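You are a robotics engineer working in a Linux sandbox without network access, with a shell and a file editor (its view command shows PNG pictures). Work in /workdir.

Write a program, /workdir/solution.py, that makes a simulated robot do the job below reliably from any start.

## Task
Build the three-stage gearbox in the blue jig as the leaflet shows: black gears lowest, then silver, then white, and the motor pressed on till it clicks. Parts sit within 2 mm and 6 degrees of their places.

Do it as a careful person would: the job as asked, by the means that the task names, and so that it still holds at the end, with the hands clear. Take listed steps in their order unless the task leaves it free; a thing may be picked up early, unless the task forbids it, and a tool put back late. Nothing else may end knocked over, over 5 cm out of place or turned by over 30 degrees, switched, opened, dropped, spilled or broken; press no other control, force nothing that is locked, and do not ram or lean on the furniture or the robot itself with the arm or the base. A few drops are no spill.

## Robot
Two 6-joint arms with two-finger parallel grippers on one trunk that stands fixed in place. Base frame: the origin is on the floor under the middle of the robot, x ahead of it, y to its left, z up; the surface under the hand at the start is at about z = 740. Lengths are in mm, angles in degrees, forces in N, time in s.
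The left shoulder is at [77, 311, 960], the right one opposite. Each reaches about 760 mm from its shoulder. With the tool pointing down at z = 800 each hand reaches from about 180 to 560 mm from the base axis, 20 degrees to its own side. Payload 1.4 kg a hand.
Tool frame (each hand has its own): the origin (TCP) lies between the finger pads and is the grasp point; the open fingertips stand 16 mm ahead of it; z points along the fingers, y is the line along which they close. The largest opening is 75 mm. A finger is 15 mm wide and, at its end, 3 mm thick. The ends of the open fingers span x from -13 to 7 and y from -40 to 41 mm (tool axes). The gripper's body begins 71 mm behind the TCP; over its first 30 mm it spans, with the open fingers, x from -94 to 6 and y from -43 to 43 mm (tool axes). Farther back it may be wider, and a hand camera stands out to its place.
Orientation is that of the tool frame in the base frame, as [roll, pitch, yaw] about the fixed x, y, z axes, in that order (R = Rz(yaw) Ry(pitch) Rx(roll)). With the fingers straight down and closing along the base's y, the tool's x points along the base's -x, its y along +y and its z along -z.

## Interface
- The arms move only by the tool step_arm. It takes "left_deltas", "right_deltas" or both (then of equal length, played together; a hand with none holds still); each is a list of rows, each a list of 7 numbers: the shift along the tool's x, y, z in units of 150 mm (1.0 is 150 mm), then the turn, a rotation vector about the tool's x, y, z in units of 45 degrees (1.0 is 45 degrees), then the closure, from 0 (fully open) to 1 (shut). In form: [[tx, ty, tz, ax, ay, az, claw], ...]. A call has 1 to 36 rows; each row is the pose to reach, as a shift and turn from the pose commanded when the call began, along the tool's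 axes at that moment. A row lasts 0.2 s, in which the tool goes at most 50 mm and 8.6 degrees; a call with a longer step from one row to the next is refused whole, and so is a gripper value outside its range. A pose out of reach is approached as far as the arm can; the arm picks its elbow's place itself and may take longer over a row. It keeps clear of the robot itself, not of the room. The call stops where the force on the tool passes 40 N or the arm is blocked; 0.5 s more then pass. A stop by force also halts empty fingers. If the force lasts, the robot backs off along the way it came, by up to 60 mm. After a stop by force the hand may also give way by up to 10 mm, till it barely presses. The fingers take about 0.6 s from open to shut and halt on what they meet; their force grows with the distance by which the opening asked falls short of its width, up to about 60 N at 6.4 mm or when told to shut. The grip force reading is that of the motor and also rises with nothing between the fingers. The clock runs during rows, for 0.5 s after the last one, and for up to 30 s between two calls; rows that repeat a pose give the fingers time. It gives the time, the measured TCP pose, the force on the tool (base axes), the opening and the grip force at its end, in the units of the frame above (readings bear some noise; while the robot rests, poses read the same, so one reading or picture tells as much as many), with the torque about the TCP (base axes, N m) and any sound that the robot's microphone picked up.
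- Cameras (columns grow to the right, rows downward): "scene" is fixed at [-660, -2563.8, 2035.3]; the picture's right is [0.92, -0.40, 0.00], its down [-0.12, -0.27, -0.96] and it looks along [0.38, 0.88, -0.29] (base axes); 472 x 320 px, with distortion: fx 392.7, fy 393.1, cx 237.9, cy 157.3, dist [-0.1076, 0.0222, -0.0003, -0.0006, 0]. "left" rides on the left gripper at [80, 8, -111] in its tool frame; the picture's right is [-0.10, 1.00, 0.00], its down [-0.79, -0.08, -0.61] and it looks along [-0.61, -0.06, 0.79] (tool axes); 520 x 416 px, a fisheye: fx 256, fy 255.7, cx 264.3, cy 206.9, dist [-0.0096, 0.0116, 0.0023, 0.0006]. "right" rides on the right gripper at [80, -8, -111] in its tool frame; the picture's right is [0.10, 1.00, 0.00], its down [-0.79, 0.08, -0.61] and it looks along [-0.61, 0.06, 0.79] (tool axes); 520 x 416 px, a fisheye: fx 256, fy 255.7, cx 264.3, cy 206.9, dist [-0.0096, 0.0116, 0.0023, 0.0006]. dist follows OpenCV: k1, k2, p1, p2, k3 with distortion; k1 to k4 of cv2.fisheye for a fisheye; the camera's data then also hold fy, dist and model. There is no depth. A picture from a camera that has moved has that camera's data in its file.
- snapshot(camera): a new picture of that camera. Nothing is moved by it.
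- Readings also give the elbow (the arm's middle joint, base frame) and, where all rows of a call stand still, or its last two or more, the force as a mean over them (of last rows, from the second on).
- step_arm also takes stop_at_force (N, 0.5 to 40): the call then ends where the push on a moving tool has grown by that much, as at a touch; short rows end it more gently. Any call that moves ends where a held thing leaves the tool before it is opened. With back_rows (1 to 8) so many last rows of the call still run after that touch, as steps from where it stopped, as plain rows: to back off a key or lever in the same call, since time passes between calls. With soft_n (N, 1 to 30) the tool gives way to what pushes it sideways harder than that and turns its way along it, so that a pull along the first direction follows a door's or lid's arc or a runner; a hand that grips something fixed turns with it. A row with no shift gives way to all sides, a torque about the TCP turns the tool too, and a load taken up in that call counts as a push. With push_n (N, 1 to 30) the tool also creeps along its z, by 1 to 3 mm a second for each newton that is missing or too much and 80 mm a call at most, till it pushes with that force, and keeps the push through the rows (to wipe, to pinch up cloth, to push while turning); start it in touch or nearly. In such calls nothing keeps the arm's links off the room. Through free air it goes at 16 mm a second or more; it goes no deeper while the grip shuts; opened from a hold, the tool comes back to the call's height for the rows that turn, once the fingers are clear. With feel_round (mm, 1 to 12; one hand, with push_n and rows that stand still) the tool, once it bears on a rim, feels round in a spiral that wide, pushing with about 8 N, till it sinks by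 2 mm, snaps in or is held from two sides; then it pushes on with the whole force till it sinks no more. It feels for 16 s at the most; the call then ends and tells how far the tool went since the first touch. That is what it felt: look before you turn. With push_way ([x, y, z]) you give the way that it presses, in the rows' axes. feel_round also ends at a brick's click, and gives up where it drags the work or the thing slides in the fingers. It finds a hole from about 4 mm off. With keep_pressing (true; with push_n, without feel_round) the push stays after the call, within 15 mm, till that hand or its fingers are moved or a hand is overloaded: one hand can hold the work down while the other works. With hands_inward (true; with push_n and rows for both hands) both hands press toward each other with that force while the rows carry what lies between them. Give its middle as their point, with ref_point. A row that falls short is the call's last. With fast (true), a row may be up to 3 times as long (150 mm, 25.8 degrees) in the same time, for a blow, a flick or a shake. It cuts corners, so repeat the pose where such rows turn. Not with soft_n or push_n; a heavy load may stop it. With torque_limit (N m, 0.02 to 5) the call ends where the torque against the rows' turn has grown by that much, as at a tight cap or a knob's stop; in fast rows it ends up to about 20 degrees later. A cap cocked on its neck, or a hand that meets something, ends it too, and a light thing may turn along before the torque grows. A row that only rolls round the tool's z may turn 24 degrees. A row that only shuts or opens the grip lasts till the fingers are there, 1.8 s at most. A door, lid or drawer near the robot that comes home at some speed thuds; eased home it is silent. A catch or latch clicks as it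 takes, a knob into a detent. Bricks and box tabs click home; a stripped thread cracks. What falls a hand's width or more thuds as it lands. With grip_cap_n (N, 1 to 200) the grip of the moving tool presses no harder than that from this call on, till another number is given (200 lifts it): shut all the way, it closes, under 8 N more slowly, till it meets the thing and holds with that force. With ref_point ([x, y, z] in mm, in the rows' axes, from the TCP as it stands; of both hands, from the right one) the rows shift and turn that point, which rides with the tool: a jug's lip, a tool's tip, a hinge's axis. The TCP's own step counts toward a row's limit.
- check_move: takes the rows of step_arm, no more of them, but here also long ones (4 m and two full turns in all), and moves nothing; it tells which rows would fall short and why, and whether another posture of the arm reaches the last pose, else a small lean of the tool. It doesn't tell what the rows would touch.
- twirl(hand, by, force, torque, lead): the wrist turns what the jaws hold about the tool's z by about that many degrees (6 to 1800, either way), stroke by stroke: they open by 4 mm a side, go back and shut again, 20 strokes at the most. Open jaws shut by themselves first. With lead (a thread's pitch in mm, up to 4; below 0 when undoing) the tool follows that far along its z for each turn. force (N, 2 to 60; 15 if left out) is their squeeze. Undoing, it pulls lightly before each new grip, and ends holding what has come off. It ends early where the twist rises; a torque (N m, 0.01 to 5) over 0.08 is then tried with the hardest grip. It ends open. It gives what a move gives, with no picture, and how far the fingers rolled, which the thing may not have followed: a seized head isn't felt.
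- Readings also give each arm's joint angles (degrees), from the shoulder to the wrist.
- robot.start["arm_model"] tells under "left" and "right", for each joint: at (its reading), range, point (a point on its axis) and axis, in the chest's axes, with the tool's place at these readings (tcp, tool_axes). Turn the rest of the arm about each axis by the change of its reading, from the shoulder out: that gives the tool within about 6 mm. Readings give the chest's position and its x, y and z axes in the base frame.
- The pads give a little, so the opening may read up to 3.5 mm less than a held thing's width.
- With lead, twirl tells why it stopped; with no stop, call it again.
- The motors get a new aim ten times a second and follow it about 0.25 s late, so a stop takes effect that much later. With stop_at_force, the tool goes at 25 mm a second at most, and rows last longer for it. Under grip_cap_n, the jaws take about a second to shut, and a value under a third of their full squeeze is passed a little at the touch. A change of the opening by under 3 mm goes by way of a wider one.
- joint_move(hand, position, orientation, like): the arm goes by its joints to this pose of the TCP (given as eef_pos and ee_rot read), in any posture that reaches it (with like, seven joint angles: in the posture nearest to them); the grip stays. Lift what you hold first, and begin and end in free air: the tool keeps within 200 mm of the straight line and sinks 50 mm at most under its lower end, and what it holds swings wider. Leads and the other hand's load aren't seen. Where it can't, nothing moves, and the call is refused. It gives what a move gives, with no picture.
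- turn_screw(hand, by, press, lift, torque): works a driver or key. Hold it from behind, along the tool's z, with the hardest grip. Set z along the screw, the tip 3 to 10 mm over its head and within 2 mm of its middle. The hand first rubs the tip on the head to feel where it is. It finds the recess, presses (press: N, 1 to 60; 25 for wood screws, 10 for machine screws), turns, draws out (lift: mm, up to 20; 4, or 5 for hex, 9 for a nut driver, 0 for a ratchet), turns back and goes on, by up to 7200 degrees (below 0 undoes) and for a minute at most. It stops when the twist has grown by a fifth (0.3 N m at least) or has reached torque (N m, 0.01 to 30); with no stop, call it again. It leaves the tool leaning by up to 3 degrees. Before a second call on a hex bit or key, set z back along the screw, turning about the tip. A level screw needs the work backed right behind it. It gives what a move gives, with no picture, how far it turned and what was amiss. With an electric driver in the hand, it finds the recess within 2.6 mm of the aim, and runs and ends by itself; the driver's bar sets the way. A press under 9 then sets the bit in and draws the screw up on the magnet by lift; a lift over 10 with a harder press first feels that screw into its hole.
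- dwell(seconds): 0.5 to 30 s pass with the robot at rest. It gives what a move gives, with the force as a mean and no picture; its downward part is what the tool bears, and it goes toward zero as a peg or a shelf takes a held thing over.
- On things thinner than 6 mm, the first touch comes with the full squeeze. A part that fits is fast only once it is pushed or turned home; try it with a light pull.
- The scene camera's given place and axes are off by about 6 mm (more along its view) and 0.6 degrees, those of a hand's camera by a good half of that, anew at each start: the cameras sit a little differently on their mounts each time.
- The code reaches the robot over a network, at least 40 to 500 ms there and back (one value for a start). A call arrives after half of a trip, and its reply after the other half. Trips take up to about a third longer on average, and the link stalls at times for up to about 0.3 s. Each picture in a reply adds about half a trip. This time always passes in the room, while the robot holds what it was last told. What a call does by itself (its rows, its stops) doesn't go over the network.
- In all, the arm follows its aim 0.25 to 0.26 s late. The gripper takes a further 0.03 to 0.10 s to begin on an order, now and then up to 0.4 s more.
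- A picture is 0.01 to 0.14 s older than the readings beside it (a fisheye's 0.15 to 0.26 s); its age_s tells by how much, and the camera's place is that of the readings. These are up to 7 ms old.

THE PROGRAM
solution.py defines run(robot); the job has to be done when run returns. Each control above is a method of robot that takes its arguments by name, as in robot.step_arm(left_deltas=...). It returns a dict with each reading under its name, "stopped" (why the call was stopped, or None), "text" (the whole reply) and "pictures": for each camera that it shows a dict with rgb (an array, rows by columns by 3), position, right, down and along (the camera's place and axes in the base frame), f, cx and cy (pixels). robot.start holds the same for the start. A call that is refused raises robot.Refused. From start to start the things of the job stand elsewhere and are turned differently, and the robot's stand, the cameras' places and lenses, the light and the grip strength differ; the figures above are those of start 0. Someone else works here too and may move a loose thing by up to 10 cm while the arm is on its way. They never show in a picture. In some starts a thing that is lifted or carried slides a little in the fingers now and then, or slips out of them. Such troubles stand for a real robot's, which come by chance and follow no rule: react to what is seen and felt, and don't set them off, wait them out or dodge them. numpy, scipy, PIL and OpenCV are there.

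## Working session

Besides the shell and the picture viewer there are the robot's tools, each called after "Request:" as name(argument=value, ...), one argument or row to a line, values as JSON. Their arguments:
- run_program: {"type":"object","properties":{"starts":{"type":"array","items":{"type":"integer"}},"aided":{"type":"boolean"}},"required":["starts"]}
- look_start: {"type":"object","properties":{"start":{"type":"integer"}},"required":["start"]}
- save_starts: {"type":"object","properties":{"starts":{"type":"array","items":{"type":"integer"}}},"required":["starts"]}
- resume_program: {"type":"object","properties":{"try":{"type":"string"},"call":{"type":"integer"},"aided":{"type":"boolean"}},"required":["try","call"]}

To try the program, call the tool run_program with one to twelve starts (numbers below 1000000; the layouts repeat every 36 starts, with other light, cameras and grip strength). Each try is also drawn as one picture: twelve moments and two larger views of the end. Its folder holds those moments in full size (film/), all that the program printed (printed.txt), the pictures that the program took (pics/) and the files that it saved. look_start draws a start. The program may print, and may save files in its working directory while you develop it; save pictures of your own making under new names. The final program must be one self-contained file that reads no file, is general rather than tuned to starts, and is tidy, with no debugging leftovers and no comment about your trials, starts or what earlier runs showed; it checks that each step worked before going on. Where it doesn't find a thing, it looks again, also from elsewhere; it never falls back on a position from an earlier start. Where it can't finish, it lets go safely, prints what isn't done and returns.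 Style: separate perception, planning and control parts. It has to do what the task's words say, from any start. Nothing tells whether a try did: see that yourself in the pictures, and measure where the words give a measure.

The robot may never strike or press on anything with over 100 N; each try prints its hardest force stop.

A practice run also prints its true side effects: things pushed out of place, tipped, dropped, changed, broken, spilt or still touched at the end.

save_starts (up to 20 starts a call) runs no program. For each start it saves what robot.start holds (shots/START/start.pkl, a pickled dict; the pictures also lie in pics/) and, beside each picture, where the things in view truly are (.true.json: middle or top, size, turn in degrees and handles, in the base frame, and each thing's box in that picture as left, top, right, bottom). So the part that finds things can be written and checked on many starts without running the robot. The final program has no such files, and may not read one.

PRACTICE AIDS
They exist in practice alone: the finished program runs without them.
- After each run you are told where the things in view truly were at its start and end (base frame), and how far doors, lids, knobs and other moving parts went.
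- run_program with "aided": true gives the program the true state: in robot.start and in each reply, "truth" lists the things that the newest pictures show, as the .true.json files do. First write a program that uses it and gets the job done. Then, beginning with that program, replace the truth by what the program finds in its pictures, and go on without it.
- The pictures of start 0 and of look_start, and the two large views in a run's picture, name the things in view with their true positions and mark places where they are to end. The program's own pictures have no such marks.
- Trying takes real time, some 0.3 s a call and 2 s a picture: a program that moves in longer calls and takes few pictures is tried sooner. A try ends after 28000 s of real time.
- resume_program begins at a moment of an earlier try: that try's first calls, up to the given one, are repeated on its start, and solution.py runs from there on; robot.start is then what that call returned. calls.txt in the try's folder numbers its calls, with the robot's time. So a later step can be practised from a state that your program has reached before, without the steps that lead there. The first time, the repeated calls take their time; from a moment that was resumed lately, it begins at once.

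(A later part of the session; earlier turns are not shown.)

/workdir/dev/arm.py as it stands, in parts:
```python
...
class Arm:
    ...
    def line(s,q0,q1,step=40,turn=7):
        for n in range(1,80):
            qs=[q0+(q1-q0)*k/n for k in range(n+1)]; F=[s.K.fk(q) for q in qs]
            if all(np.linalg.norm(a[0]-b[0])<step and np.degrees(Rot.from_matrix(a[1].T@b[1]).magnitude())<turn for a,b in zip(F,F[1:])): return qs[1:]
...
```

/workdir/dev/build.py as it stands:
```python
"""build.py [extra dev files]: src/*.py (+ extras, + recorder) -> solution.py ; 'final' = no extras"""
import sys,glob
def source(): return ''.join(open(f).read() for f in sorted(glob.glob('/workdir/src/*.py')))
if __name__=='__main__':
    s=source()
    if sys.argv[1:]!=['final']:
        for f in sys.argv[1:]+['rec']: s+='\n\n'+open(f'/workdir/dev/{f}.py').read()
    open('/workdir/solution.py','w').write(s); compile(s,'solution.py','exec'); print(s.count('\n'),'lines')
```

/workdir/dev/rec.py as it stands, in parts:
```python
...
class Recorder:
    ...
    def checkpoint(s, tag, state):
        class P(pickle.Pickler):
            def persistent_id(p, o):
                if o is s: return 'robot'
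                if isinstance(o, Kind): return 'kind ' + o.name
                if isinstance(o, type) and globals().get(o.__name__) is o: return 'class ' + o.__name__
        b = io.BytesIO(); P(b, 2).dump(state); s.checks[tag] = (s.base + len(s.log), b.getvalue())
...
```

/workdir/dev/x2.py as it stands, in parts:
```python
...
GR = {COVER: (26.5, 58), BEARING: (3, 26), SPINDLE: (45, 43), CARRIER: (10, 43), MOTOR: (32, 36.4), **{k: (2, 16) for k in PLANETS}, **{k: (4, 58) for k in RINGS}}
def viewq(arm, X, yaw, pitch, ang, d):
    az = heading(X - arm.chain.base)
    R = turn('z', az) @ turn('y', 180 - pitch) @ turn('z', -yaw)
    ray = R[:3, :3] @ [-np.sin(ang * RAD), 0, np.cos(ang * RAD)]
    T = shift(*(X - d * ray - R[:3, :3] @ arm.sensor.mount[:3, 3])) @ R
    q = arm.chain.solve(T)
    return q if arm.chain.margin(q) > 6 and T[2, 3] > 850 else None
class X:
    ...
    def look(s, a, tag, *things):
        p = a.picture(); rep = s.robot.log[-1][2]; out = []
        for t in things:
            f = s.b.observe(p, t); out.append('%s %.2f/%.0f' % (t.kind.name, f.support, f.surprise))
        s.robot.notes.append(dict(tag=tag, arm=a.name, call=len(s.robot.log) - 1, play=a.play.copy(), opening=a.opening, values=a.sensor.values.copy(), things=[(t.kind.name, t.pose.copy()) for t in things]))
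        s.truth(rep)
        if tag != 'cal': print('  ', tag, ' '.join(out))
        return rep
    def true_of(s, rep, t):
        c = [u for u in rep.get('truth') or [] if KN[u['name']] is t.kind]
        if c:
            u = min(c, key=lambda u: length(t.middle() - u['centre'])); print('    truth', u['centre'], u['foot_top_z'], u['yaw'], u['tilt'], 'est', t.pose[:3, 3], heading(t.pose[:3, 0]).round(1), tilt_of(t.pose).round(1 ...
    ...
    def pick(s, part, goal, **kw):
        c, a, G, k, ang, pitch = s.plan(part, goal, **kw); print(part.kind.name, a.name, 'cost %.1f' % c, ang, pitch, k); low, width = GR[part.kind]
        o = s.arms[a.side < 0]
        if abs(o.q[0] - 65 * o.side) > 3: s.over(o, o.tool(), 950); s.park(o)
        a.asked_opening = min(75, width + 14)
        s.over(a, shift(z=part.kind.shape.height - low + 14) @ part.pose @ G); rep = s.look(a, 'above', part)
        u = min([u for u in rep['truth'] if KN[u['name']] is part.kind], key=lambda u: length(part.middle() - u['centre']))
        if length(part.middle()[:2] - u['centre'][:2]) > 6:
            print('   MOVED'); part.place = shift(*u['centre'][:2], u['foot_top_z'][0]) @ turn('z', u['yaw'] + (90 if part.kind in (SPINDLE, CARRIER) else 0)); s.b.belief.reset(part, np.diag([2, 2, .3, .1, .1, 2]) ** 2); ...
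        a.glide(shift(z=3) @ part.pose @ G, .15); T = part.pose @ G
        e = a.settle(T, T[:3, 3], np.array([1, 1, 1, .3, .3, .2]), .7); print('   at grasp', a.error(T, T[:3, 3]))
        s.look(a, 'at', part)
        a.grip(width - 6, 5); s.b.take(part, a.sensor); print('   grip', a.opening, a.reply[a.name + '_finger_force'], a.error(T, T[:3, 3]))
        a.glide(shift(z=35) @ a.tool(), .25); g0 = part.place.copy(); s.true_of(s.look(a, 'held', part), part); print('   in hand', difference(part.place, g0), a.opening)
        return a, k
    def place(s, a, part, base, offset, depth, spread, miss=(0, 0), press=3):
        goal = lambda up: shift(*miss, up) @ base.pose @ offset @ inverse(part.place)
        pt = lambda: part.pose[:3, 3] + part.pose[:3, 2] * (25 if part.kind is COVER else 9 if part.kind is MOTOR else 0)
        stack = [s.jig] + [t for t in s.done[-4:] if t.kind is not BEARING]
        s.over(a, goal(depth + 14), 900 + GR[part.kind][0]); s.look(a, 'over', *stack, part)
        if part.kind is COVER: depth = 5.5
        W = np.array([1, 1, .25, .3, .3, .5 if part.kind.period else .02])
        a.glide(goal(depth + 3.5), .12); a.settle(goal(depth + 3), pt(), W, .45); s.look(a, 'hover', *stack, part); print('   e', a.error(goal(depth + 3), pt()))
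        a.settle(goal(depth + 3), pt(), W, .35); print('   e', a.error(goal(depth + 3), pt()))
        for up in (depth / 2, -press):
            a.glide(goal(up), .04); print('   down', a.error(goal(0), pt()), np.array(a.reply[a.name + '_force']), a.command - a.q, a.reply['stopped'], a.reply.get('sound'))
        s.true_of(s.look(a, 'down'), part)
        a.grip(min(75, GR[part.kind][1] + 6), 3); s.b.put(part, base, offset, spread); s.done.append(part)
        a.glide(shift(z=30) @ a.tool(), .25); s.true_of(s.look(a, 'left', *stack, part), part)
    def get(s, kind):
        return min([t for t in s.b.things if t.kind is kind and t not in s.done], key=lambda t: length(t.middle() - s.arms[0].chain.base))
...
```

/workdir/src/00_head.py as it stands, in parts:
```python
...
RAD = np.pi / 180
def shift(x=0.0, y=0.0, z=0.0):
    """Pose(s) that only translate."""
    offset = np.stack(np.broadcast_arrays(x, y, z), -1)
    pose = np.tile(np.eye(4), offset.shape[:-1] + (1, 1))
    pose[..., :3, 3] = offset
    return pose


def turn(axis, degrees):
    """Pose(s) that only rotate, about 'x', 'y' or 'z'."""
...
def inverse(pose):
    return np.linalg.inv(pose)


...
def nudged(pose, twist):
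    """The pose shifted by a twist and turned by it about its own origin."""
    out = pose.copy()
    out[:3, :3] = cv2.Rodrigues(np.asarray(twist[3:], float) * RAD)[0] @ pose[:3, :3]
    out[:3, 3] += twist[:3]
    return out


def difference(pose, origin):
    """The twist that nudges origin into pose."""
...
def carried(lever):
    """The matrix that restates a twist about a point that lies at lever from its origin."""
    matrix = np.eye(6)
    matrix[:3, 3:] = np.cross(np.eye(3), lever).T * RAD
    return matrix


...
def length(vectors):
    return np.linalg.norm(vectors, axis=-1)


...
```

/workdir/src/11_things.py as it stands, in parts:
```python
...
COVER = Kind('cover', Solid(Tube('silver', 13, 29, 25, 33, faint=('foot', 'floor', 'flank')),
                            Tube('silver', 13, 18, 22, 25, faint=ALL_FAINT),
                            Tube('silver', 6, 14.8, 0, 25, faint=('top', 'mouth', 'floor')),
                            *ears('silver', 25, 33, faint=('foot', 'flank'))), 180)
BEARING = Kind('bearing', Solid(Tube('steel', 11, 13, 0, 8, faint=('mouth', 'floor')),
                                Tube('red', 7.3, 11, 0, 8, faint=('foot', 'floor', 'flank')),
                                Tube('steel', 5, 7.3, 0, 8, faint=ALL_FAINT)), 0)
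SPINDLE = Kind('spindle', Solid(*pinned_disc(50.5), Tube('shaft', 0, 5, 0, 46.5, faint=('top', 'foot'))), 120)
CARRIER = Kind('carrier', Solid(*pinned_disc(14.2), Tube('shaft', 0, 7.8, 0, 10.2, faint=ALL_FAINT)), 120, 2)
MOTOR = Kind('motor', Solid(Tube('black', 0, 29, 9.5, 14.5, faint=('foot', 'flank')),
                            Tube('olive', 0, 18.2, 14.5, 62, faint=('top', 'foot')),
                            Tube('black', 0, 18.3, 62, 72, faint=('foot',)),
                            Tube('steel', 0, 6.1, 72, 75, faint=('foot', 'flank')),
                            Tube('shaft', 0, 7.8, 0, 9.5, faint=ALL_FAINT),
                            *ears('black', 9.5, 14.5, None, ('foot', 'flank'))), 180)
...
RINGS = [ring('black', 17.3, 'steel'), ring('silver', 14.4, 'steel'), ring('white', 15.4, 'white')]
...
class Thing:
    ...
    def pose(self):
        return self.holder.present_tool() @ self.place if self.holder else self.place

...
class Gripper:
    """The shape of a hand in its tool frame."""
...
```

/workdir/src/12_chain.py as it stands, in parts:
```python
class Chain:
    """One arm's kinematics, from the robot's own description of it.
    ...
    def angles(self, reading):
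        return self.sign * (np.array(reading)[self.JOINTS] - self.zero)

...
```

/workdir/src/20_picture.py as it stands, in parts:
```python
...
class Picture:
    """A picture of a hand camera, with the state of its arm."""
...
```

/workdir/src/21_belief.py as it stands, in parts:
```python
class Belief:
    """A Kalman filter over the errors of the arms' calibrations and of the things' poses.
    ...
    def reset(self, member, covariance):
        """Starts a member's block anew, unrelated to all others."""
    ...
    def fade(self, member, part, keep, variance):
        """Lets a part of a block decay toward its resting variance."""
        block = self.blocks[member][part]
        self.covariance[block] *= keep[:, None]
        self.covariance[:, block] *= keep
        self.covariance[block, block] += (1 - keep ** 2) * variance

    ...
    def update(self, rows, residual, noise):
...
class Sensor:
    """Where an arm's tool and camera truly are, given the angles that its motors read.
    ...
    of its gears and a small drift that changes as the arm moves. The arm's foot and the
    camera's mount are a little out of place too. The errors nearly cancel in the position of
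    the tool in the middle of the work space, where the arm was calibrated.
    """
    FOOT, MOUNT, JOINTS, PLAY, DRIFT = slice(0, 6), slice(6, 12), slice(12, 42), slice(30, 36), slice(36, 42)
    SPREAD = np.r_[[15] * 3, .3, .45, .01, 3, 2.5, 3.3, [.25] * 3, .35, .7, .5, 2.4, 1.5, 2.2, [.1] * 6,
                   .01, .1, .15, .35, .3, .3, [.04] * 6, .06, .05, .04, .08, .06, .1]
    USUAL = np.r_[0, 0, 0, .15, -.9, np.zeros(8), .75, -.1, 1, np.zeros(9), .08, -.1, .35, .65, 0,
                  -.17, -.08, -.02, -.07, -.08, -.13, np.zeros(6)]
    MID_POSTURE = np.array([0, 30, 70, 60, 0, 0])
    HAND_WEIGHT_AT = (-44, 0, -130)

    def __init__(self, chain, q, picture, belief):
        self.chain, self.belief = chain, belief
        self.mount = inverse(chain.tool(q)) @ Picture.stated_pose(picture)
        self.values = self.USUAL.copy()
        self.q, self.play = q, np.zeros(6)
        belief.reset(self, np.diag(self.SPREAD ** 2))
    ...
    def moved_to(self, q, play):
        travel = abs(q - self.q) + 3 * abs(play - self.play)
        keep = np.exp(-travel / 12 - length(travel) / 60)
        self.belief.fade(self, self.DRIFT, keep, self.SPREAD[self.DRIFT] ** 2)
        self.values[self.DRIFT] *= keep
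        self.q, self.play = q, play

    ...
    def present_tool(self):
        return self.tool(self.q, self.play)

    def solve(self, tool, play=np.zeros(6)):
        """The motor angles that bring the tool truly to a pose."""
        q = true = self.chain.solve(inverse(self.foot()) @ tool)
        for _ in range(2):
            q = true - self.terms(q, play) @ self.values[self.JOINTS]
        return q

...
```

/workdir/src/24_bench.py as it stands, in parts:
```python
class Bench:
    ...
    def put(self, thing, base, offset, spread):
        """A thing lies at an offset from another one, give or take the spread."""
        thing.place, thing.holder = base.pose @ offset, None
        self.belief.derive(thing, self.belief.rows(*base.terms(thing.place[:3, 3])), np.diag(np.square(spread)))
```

View /workdir/view/a.png

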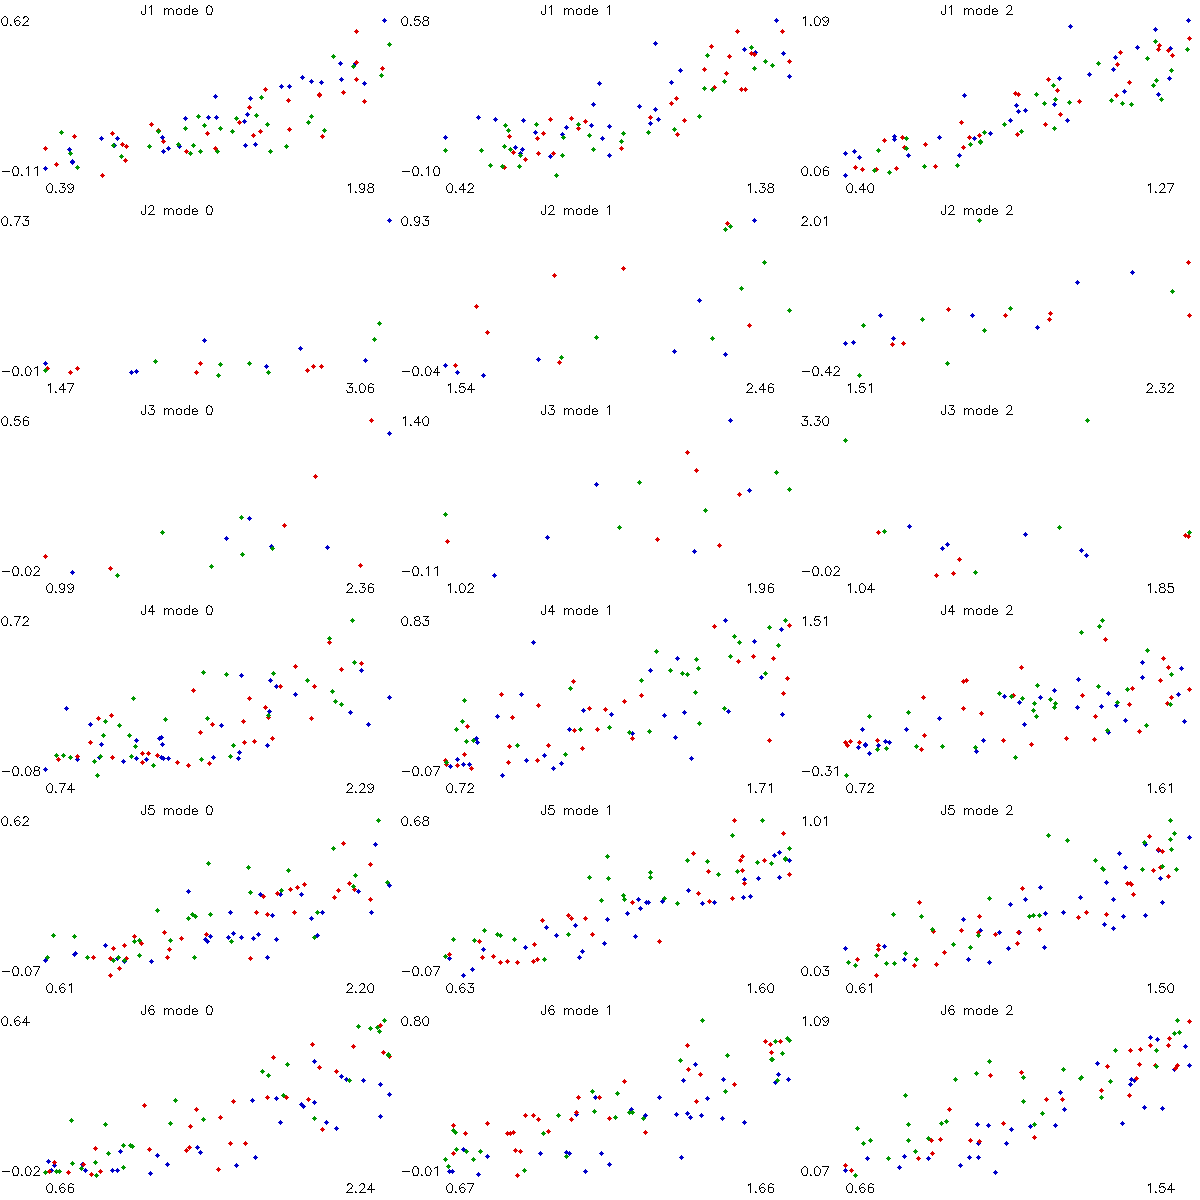

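```bash
cd /workdir
cat > src/40_arm.py <<'E'


# ================================================================ control

class Setback(Exception):
    """A step did not go as planned and has to be tried again."""


class Drive:
    """What an arm's motors have been told, and how far they rest behind it.

    A joint stops short by its friction, against the way it last went, and sags under the load
    in the hand. Both are learnt from the moves, and so is the command itself, which the robot
    changes when a move is stopped or falls short.
    """
    STIFFNESS = np.array([80, 76, 76, 11, 10, 10])
    SCATTER = np.array([.12, .22, .35, .2, .12, .1])

    def __init__(self, chain, q):
        self.chain, self.command = chain, q.copy()
        self.friction, self.mass = np.array([.38, 1.38, .88, .68, .6, .68]), 0.0
        self.belief = Belief()
        self.belief.reset(self, np.diag([.1] * 6 + [.15] * 6 + [0]) ** 2)

    def correct(self, change):
        self.friction = self.friction + change[:6]
        self.command = self.command - change[6:12]
        self.mass += change[12]

    def sag(self, q):
        """The lag of each joint under one kilogram in the hand."""
        lever = self.chain.jacobian(q, self.chain.tool(q)[:3, 3])[2] / RAD / 1000
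        return 9.81 * lever / self.STIFFNESS / RAD

    def aim(self, q, direction=0):
        """The command under which joints that go in a direction come to rest at q."""
        return q + self.friction * direction + self.mass * self.sag(q)

    def learn(self, q, direction, lead):
        """Learns from where joints came to rest, under a command that led the present one."""
        self.belief.fade(self, slice(6, 12), np.full(6, 0.97), 0.3 ** 2)
        went = direction != 0
        rows = np.c_[np.diag(direction), np.eye(6), self.sag(q)]
        residual = np.clip(self.command + lead - self.aim(q, direction), -2.5, 2.5)
        self.belief.update(rows[went], residual[went], np.diag(self.SCATTER[went] ** 2))

    def load(self, mass):
        self.mass = mass
        self.belief.fade(self, slice(12, 13), np.zeros(1), (0.01 + 0.15 * mass) ** 2 * (mass > 0))

    def lose_track(self, q):
        self.command = self.aim(q)
        self.belief.fade(self, slice(6, 12), np.zeros(6), self.friction ** 2)


class Arm:
    """Moves one arm by joint paths, and leaves its motors slack within their friction."""
    ROW_SHIFT, ROW_TURN, MOST_ROWS = 46.0, 8.0, 36
    PULSE_START, PULSE_GAIN = np.array([.72, 1.6, 1.1, .8, .78, .75]), 0.65
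    PULSE_SCATTER = np.array([.12, .3, .35, .09, .07, .1])

    def __init__(self, robot, name, belief):
        self.robot, self.name = robot, name
        self.side = 1 if name == 'left' else -1
        model = robot.start['arm_model'][name]
        self.chain = Chain(model, np.round(robot.start['chest position']))
        self.q, self.play = self.chain.angles(model['at']), np.zeros(6)
        self.sensor = Sensor(self.chain, self.q, robot.start['pictures'][name], belief)
        self.drive = Drive(self.chain, self.q)
        self.asked_opening = Gripper.WIDEST
        self.read(robot.start)

    def read(self, reply, direction=np.zeros(6)):
        """Takes the angles from a reply, sharpened by the finer reading of the tool's pose."""
        self.reply = reply
        self.opening, self.squeeze = reply[self.name + '_gripper_width'], reply[self.name + '_finger_force']
        q = self.chain.angles(reply[self.name + '_joint angles'])
        roll, pitch, yaw = reply[self.name + '_ee_rot']
        tool = shift(*reply[self.name + '_eef_pos']) @ turn('z', yaw) @ turn('y', pitch) @ turn('x', roll)
        weights = np.array([.4] * 3 + [.7] * 3)
        jacobian = self.chain.jacobian(q, tool[:3, 3]) * weights[:, None]
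        error = difference(tool, self.chain.tool(q)) * weights
        q = q + np.linalg.solve(jacobian.T @ jacobian + np.eye(6), jacobian.T @ error)
        crossed = (q - self.q) * (abs(q - self.q) > 0.12) / Sensor.HALF_PLAY
        self.play = np.where(direction, direction, np.clip(self.play + crossed, -1, 1))
        self.q = q
        self.sensor.moved_to(q, self.play)

    def tool(self):
        """Where the tool truly is."""
        return self.sensor.present_tool()

    def picture(self):
        data = self.robot.snapshot(camera=self.name)['pictures'][self.name]
        return Picture(data, self.sensor, self.play, self.opening)

    def rows_needed(self, start, end):
        poses = self.chain.tool(np.linspace(start, end, 5))
        steps = np.array([difference(b, a) for a, b in zip(poses, poses[1:])])
        return 4 * max(length(steps[:, :3]).max() / self.ROW_SHIFT, length(steps[:, 3:]).max() / self.ROW_TURN)

    def send(self, commands, direction=np.zeros(6), **options):
        """Plays joint commands, one a row, with more rows between those that lie far apart."""
        rows = [self.drive.command]
        for command in commands:
            count = max(1, int(np.ceil(self.rows_needed(rows[-1], command))))
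            rows += list(np.linspace(rows[-1], command, count + 1)[1:])
        closure = float(np.clip(1 - self.asked_opening / Gripper.WIDEST, 0, 1))
        for first in range(1, len(rows), self.MOST_ROWS):
            part = np.array(rows[first:first + self.MOST_ROWS])
            poses = inverse(self.chain.tool(self.drive.command)) @ self.chain.tool(part)
            deltas = [[*map(float, difference(p, np.eye(4)) / np.repeat([150, 45], 3)), closure] for p in poses]
            reply = self.robot.step_arm(**{self.name + '_deltas': deltas}, **options)
            self.drive.command = part[-1]
            self.read(reply, direction)
            if reply['stopped'] or 'out of reach' in reply['text']:
                self.drive.lose_track(self.q)
                raise Setback(reply['stopped'] or 'a move fell short')

    def follow(self, path, rest=1, free=True):
        """Goes through joint angles, one set a row. Moves in free air teach the drive."""
        commands, previous = [], self.q
        direction, travel = np.zeros(6), np.zeros(6)
        for q in path:
            travel = np.where((q - previous) * travel < 0, 0, travel) + q - previous
            direction = np.where(abs(travel) > 0.1, np.sign(travel), direction)
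            if not commands:
                commands.append(self.drive.aim(self.q, direction))
            commands.append(self.drive.aim(q, direction))
            previous = q
        lead = direction * self.drive.friction
        direction = direction * (abs(travel) > 0.8)
        self.send(commands + commands[-1:] * rest + [commands[-1] - lead], direction)
        if free and direction.any():
            self.drive.learn(self.q, direction, lead)

    def move(self, *waypoints, speed=0.9, **options):
        """Goes through joint waypoints, gently at the start and at the end."""
        points = np.array([self.q, *waypoints])
        marks = np.cumsum([0] + [self.rows_needed(a, b) + 1e-6 for a, b in zip(points, points[1:])])
        ramp = 3
        count = max(2, int(np.ceil(marks[-1] / speed + ramp - 1)))
        pace = np.minimum(np.minimum(np.arange(count) + 1, count - np.arange(count) - .5), ramp)
        progress = np.cumsum(pace) / pace.sum() * marks[-1]
        self.follow(np.array([np.interp(progress, marks, joint) for joint in points.T]).T, **options)

    def aim(self, tool):
        """The motor angles for a true pose of the tool, approached from here."""
        travel = self.sensor.solve(tool, self.play) - self.q
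        return self.sensor.solve(tool, np.where(abs(travel) > 0.15, np.sign(travel), self.play))

    def glide(self, goal, speed=0.5, **options):
        """Takes the tool to a pose along a straight line."""
        tool = self.tool()
        twist = difference(goal, tool)
        count = int(length(twist[:3]) / 15) + 1
        self.move(*[self.aim(nudged(tool, twist * (k + 1) / count)) for k in range(count)], speed=speed, **options)

    def error(self, goal, point):
        """The twist about a point that would take the tool to a pose."""
        tool = self.tool()
        return carried(point - tool[:3, 3]) @ difference(goal, tool)

    def best_step(self, error, jacobian):
        """The step of those joints whose gain is worth their scatter."""
        scatter = (self.PULSE_SCATTER * length(jacobian.T)) ** 2
        options = [(error @ error, np.zeros(6))]
        for moving in map(np.array, list(itertools.product((False, True), repeat=6))[1:]):
            step = np.zeros(6)
            step[moving] = np.linalg.lstsq(jacobian[:, moving], error, rcond=None)[0]
            options.append((length(error - jacobian @ step) ** 2 + scatter @ (moving * (1 + step ** 2)), step))
        return min(options, key=lambda option: option[0])[1]

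    def settle(self, goal, point, weights, tolerance, tries=7):
        """Brings the tool close to a pose by short pulses, which break a joint loose for a small
        step. The weights turn a twist about the point into a distance; returns what is left."""
        start = np.array([self.PULSE_START, self.PULSE_START])
        for _ in range(tries):
            error = weights @ self.error(goal, point)
            step = self.best_step(error, weights @ self.chain.jacobian(self.q, point))
            if length(error) < tolerance or not step.any():
                break
            before, way = self.q, np.sign(step)
            step = step + abs(way) * (way - self.play) * Sensor.HALF_PLAY
            if abs(step).max() > 1.2:
                self.move(before + step, speed=0.1)
                continue
            row = (way > 0).astype(int), np.arange(6)
            pulse = self.drive.aim(before) + way * start[row] + step / self.PULSE_GAIN
            self.send([pulse, pulse, self.drive.aim(before + step)])
            start[row] += 0.8 * way * np.clip(before + step - self.q, -0.4, 0.4)
        return length(weights @ self.error(goal, point))

    def arc(self, point):
        """How a point in the hand moves as the shoulder alone lowers it by 1 mm."""
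        motion = self.chain.jacobian(self.q, point)[:3, 1]
        return motion / -motion[2]

    def dip(self, point, depth):
        """Lowers a point in the hand by the shoulder alone. Friction holds the other joints, so
        the path is known far better than that of a move of all of them."""
        step = np.eye(6)[1] * depth / -self.chain.jacobian(self.q, point)[2, 1]
        self.follow([self.q + step * share for share in (.3, .6, .85, 1)], free=False)

    def grip(self, opening):
        self.asked_opening = float(np.clip(opening, 0, Gripper.WIDEST))
        self.send([self.drive.command] * 2)
E
python3 - <<'E'
import re
p='/workdir/src/21_belief.py'; s=open(p).read()
s=s.replace("    MID_POSTURE =","    HALF_PLAY = np.array([.17, .04, .02, .04, .06, .12])\n    MID_POSTURE =")
s=s.replace("-.17, -.08, -.02, -.07, -.08, -.13, np.zeros(6)]","-HALF_PLAY, np.zeros(6)]")
s=s.replace("    HALF_PLAY = np.array([.17, .04, .02, .04, .06, .12])\n    MID","    MID").replace("    USUAL =","    HALF_PLAY = np.array([.17, .04, .02, .04, .06, .12])\n    USUAL =")
open(p,'w').write(s)
p='/workdir/dev/x2.py'; s=open(p).read()
s=s.replace("np.array([1, 1, 1, .3, .3, .2]), .7)","np.diag([1, 1, .6, .3, .3, .2]), .8)").replace("a.grip(width - 6, 5);","a.grip(width - 6); a.drive.load(MASS.get(part.kind, .01));")
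s=s.replace("def viewq","MASS = {COVER: .08, SPINDLE: .09, CARRIER: .075, MOTOR: .23, RINGS[0]: .14, RINGS[1]: .12, RINGS[2]: .02, BEARING: .02}\ndef viewq")
a=s.index("        W = np.array([1, 1, .25"); b=s.index("        s.true_of(s.look(a, 'down'), part)")
s=s[:a]+'''        a.glide(shift(*-4 * a.arc(pt())) @ goal(depth), .12)
        for n in range(2):
            W = np.diag([1, 1, .12, .3, .3, .5 if part.kind.period else .02]); W[:2, 2] = a.arc(pt())[:2]; k = len(s.robot.log)
            e = a.settle(shift(*-4 * a.arc(pt())) @ goal(depth), pt(), W, .35); print('   settle %.2f in %d' % (e, len(s.robot.log) - k), a.error(goal(depth), pt()), a.drive.mass)
            if n == 0: s.look(a, 'hover', *stack, part)
        q = a.q; a.dip(pt(), 5 - a.error(goal(depth), pt())[2]); print('   dip', a.error(goal(0), pt()), a.q - q)
        a.glide(goal(-press), .04, free=False); print('   down', a.error(goal(0), pt()), np.array(a.reply[a.name + '_force']), a.drive.command - a.q)
        if part.kind is MOTOR: return
'''+s[b:]
s=s.replace("a.grip(min(75, GR[part.kind][1] + 6), 3);","a.drive.load(0); a.grip(min(75, GR[part.kind][1] + 8));")
open(p,'w').write(s)
E
cat > dev/y.py <<'E'
def run(robot):
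    s = X(robot, (526, 1)); robot.checkpoint(0, s)
    cover = s.step(COVER, s.jig, shift(z=22), 33)
    for k, z in zip(RINGS, (56, 74, 89)): r = s.step(k, s.jig, shift(z=z), 5.5, spread=(.3, .3, .5, .3, .3, .5), press=1)
    part = s.get(MOTOR); off = shift(z=95); a, k = s.pick(part, s.jig.pose @ off); off = off @ turn('z', k)
    s.place(a, part, s.jig, off, 5.5, None, press=0)
    goal = lambda up: shift(0, 0, up) @ s.jig.pose @ off @ inverse(part.place); pt = lambda: part.pose[:3, 3]
    s.true_of(s.look(a, 'down'), part)
    robot.checkpoint('m', (s, a, part, off)); print('CHECK m', robot.checks['m'][0])
    for n in (10, 20, 30):
        try: a.send([a.drive.command] * 8, push_n=n, push_way=[float(v) for v in -a.tool()[2, :3]])
        except Setback as e: print(e)
        print('   press', n, a.error(goal(0), pt()), np.array(a.reply[a.name + '_force']), a.drive.command - a.q, a.reply['text'].split('chest axes')[1][70:500])
        s.true_of(s.look(a, 'down'), part)
E
python3 dev/build.py x2 y
```

```text
1168 lines
```

Request:
run_program(
  starts=[3],
  aided=true,
)

```text
start 3: the program ran to its end; ended at 244 s after 129 calls; force stops 0; side effects: none; picture: runs/023_start3/film.png
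truly, at the start (base frame, mm): gear cover middle [511.0, 215.0, 765.0], turned -72.0 degrees; ball bearing middle [538.0, -448.0, 744.0], turned -117.0 degrees; output spindle middle [539.0, 109.0, 770.0], turned 105.0 degrees; black planet gear middle [477.0, -90.0, 745.0], turned 11.0 degrees; black planet gear middle [518.0, -185.0, 749.0], turned -43.0 degrees; black planet gear middle [618.0, -9.0, 745.0], turned -67.0 degrees; black ring gear middle [400.0, 19.0, 752.0], turned -135.0 degrees; planet carrier middle [554.0, 351.0, 758.0], turned -137.0 degrees; silver planet gear middle [673.0, -421.0, 745.0], turned -73.0 degrees; silver planet gear middle [464.0, -253.0, 745.0], turned -166.0 degrees; silver planet gear middle [630.0, -91.0, 745.0], turned 142.0 degrees; silver ring gear middle [418.0, -477.0, 750.0], turned -107.0 degrees; planet carrier middle [373.0, 333.0, 752.0], turned 40.0 degrees; white planet gear middle [406.0, -195.0, 745.0], turned -12.0 degrees; white planet gear middle [667.0, -371.0, 745.0], turned -162.0 degrees; white planet gear middle [552.0, -401.0, 745.0], turned 47.0 degrees
truly, at the end (base frame, mm): gear cover middle [525.0, 0.0, 781.0], turned -90.0 degrees; ball bearing middle [538.0, -448.0, 744.0], turned -117.0 degrees; output spindle middle [539.0, 109.0, 770.0], turned 105.0 degrees; black planet gear middle [477.0, -90.0, 745.0], turned 11.0 degrees; black planet gear middle [518.0, -185.0, 749.0], turned -43.0 degrees; black planet gear middle [618.0, -9.0, 745.0], turned -67.0 degrees; black ring gear middle [526.0, 0.0, 808.0], turned -90.0 degrees; planet carrier middle [554.0, 351.0, 758.0], turned -137.0 degrees; silver planet gear middle [673.0, -421.0, 745.0], turned -73.0 degrees; silver planet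 gear middle [464.0, -253.0, 745.0], turned -166.0 degrees; silver planet gear middle [630.0, -91.0, 745.0], turned 142.0 degrees; silver ring gear middle [525.0, 0.0, 824.0], turned -90.0 degrees; planet carrier middle [373.0, 333.0, 752.0], turned 40.0 degrees; white planet gear middle [406.0, -195.0, 745.0], turned -12.0 degrees; white planet gear middle [667.0, -371.0, 745.0], turned -162.0 degrees; white planet gear middle [552.0, -401.0, 745.0], turned 47.0 degrees
 -0.46 -0.24 -0.64 -0.2   0.05]
   down 
    truth [526.0, 1.0, 808.0] [796.0, 820.0] -90.0 1 est [526.42   1.73 796.52] -89.6 0.2
   left jig 0.91/2 cover 0.56/11 black ring 0.53/5
    truth [526.0, 0.0, 808.0] [796.0, 819.0] -90.0 0 est [526.71   0.92 795.8 ] -89.8 0.4
  CHECK 2 100
----
silver ring right cost 5.0 120 27 180
   above silver ring 0.17/2
   MOVED
silver ring right cost 5.5 120 27 180
   above silver ring 0.79/3
   at grasp [ 0.04 -0.06 -2.08  0.31  0.41 -0.88]
   at silver ring 0.79/1
   grip 56.8 50.3 [ 0.01 -0.32 -2.26  0.24  0.46 -0.88]
   held silver ring 0.78/1
    truth [405.0, -529.0, 782.0] [771.0, 792.0] -106.0 0 est [ 406.45 -530.65  772.23] -106.0 0.1
   in hand [ 0.05  0.08 -0.1  -0.34  0.01  0.21] 56.8
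   over jig 0.89/17 cover 0.71/3 black ring 0.54/1 silver ring 0.65/25
   settle 0.82 in 7 [-0.31  0.4  -1.65 -0.63 -0.9  -0.17] 0.12798310184592415
   hover jig 0.91/1 cover 0.92/2 black ring 0.62/7 silver ring 0.67/13
   settle 0.59 in 0 [-0.19  0.13 -1.39 -0.69 -0.9   0.14] 0.12798310184592415
   dip [ 0.25  0.41 -4.92 -0.62 -1.11  0.13] [-0.02  0.2   0.03 -0.02 -0.07 -0.  ]
   down [ 0.52  0.07 -4.42 -0.69 -0.34 -0.27] [-4.5 -2.1 -0.5] [ 0.29  0.03 -0.11 -1.18  0.99  0.14]
   down 
    truth [527.0, 1.0, 828.0] [817.0, 838.0] -92.0 1 est [525.57   1.04 818.43] -89.7 0.8
   left jig 0.83/1 cover 0.83/2 black ring 0.73/28 silver ring 0.70/9
    truth [525.0, 0.0, 824.0] [814.0, 834.0] -90.0 0 est [525.94   0.75 814.23] -89.9 0.2
  CHECK 3 127
----
white ring right cost 4.0 120 27 180
   above white ring 0.90/2
 ~~~~^^^
  File "solution.py", line 1118, in run
    for k, z in zip(RINGS, (56, 74, 89)): r = s.step(k, s.jig, shift(z=z), 5.5, spread=(.3, .3, .5, .3, .3, .5), press=1)
                                              ~~~~~~^^^^^^^^^^^^^^^^^^^^^^^^^^^^^^^^^^^^^^^^^^^^^^^^^^^^^^^^^^^^^^^^^^^^^
  File "solution.py", line 1112, in step
    print('----'); part = s.get(kind); a, k = s.pick(part, base.pose @ offset, want=want); s.place(a, part, base, offset @ turn('z', k), depth, spread, **kw); s.robot.checkpoint(len(s.done), s); print('  CHECK', len(s.done), s.robot.checks[len(s.done)][0]); return part
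                                              ~~~~~~^^^^^^^^^^^^^^^^^^^^^^^^^^^^^^^^^^^^^
  File "solution.py", line 1083, in pick
    u = min([u for u in rep['truth'] if KN[u['name']] is part.kind], key=lambda u: length(part.middle() - u['centre']))
ValueError: min() iterable argument is empty

calls 129 pics 33 real 368 cpu 7
```

```bash
cd /workdir; cat runs/023_start3/printed.txt | cut -c1-260
```

```text
----
cover left cost 3.4 60 20 180
   above cover 0.72/11
   at grasp [ 0.92 -0.08  2.61  0.32 -0.43 -0.32]
   at cover 0.82/11
   grip 57.0 50.9 [ 0.53 -1.07  2.83  0.33 -0.53 -0.42]
   held cover 0.76/6
    truth [509.0, 217.0, 797.0] [777.0, 817.0] -72.0 1 est [510.21 219.02 778.57] -71.4 1.0
   in hand [-0.04  0.04 -0.32 -0.09  0.84 -0.23] 57.0
   over jig 0.87/20 cover 0.77/4
   settle 1.32 in 7 [ -3.25   1.22 -10.     1.83  -2.22  -0.09] 0.08011554337549459
   hover jig 0.92/5 cover 0.69/12
   settle 2.12 in 7 [-3.55  0.68 -9.03  1.99 -4.25  0.2 ] 0.09192326392691083
   dip [ -3.82   0.6  -14.1    1.81  -4.66   0.14] [ 0.04  3.38 -6.79  3.84  0.04 -0.02]
   down [ -2.02   0.12 -11.95   0.67   0.14  -0.16] [ 3.5 -2.6  3.2] [-0.27  0.35  1.72 -2.36 -0.48  0.06]
   down 
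    truth [529.0, -1.0, 793.0] [771.0, 815.0] -91.0 3 est [529.08   0.3  773.94] -89.6 0.7
   left jig 0.89/5 cover 0.78/2
    truth [525.0, 0.0, 781.0] [762.0, 801.0] -90.0 0 est [526.84   0.74 762.04] -90.0 0.2
  CHECK 1 67
----
black ring right cost 4.9 150 27 180
   above black ring 0.70/13
   at grasp [-0.03  0.05  1.04  0.62 -0.01  0.24]
   at black ring 0.78/33
   grip 57.1 49.9 [-1.7   2.38  0.62  0.59 -0.13  0.46]
   held black ring 0.76/1
    truth [402.0, 17.0, 786.0] [775.0, 798.0] -135.0 0 est [402.71  16.61 774.58] -135.0 1.1
   in hand [-0.59  0.01  0.34 -0.32 -0.74 -0.17] 57.1
   over jig 0.91/10 cover 0.67/4 black ring 0.59/0
   settle 0.53 in 7 [-0.69 -0.94 -3.72  0.24 -0.1   0.64] 0.14129220542049833
   hover jig 0.89/9 cover 0.81/3 black ring 0.58/2
   settle 0.32 in 2 [-1.03 -0.58 -3.22  0.08 -0.16  0.35] 0.14129220542049833
   dip [ 0.14 -0.75 -5.89  0.2  -0.46  0.27] [ 0.06  0.3   0.01  0.   -0.06  0.  ]
   down [-0.11 -0.6  -0.52  0.06  0.19 -0.11] [ 1.4  0.5 -1.9] [-0.08 -0.46 -0.24 -0.64 -0.2   0.05]
   down 
    truth [526.0, 1.0, 808.0] [796.0, 820.0] -90.0 1 est [526.42   1.73 796.52] -89.6 0.2
   left jig 0.91/2 cover 0.56/11 black ring 0.53/5
    truth [526.0, 0.0, 808.0] [796.0, 819.0] -90.0 0 est [526.71   0.92 795.8 ] -89.8 0.4
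  CHECK 2 100
----
silver ring right cost 5.0 120 27 180
   above silver ring 0.17/2
   MOVED
silver ring right cost 5.5 120 27 180
   above silver ring 0.79/3
   at grasp [ 0.04 -0.06 -2.08  0.31  0.41 -0.88]
   at silver ring 0.79/1
   grip 56.8 50.3 [ 0.01 -0.32 -2.26  0.24  0.46 -0.88]
   held silver ring 0.78/1
    truth [405.0, -529.0, 782.0] [771.0, 792.0] -106.0 0 est [ 406.45 -530.65  772.23] -106.0 0.1
   in hand [ 0.05  0.08 -0.1  -0.34  0.01  0.21] 56.8
   over jig 0.89/17 cover 0.71/3 black ring 0.54/1 silver ring 0.65/25
   settle 0.82 in 7 [-0.31  0.4  -1.65 -0.63 -0.9  -0.17] 0.12798310184592415
   hover jig 0.91/1 cover 0.92/2 black ring 0.62/7 silver ring 0.67/13
   settle 0.59 in 0 [-0.19  0.13 -1.39 -0.69 -0.9   0.14] 0.12798310184592415
   dip [ 0.25  0.41 -4.92 -0.62 -1.11  0.13] [-0.02  0.2   0.03 -0.02 -0.07 -0.  ]
   down [ 0.52  0.07 -4.42 -0.69 -0.34 -0.27] [-4.5 -2.1 -0.5] [ 0.29  0.03 -0.11 -1.18  0.99  0.14]
   down 
    truth [527.0, 1.0, 828.0] [817.0, 838.0] -92.0 1 est [525.57   1.04 818.43] -89.7 0.8
   left jig 0.83/1 cover 0.83/2 black ring 0.73/28 silver ring 0.70/9
    truth [525.0, 0.0, 824.0] [814.0, 834.0] -90.0 0 est [525.94   0.75 814.23] -89.9 0.2
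  CHECK 3 127
----
white ring right cost 4.0 120 27 180
   above white ring 0.90/2
 ~~~~^^^
  File "solution.py", line 1118, in run
    for k, z in zip(RINGS, (56, 74, 89)): r = s.step(k, s.jig, shift(z=z), 5.5, spread=(.3, .3, .5, .3, .3, .5), press=1)
                                              ~~~~~~^^^^^^^^^^^^^^^^^^^^^^^^^^^^^^^^^^^^^^^^^^^^^^^^^^^^^^^^^^^^^^^^^^^^^
  File "solution.py", line 1112, in step
    print('----'); part = s.get(kind); a, k = s.pick(part, base.pose @ offset, want=want); s.place(a, part, base, offset @ turn('z', k), depth, spread, **kw); s.robot.checkpoint(len(s.done), s); print('  CHECK', len(s.done), s.robot.checks[len(s.done)][0]); re
                                              ~~~~~~^^^^^^^^^^^^^^^^^^^^^^^^^^^^^^^^^^^^^
  File "solution.py", line 1083, in pick
    u = min([u for u in rep['truth'] if KN[u['name']] is part.kind], key=lambda u: length(part.middle() - u['centre']))
ValueError: min() iterable argument is empty

calls 129 pics 33 real 368 cpu 7
```

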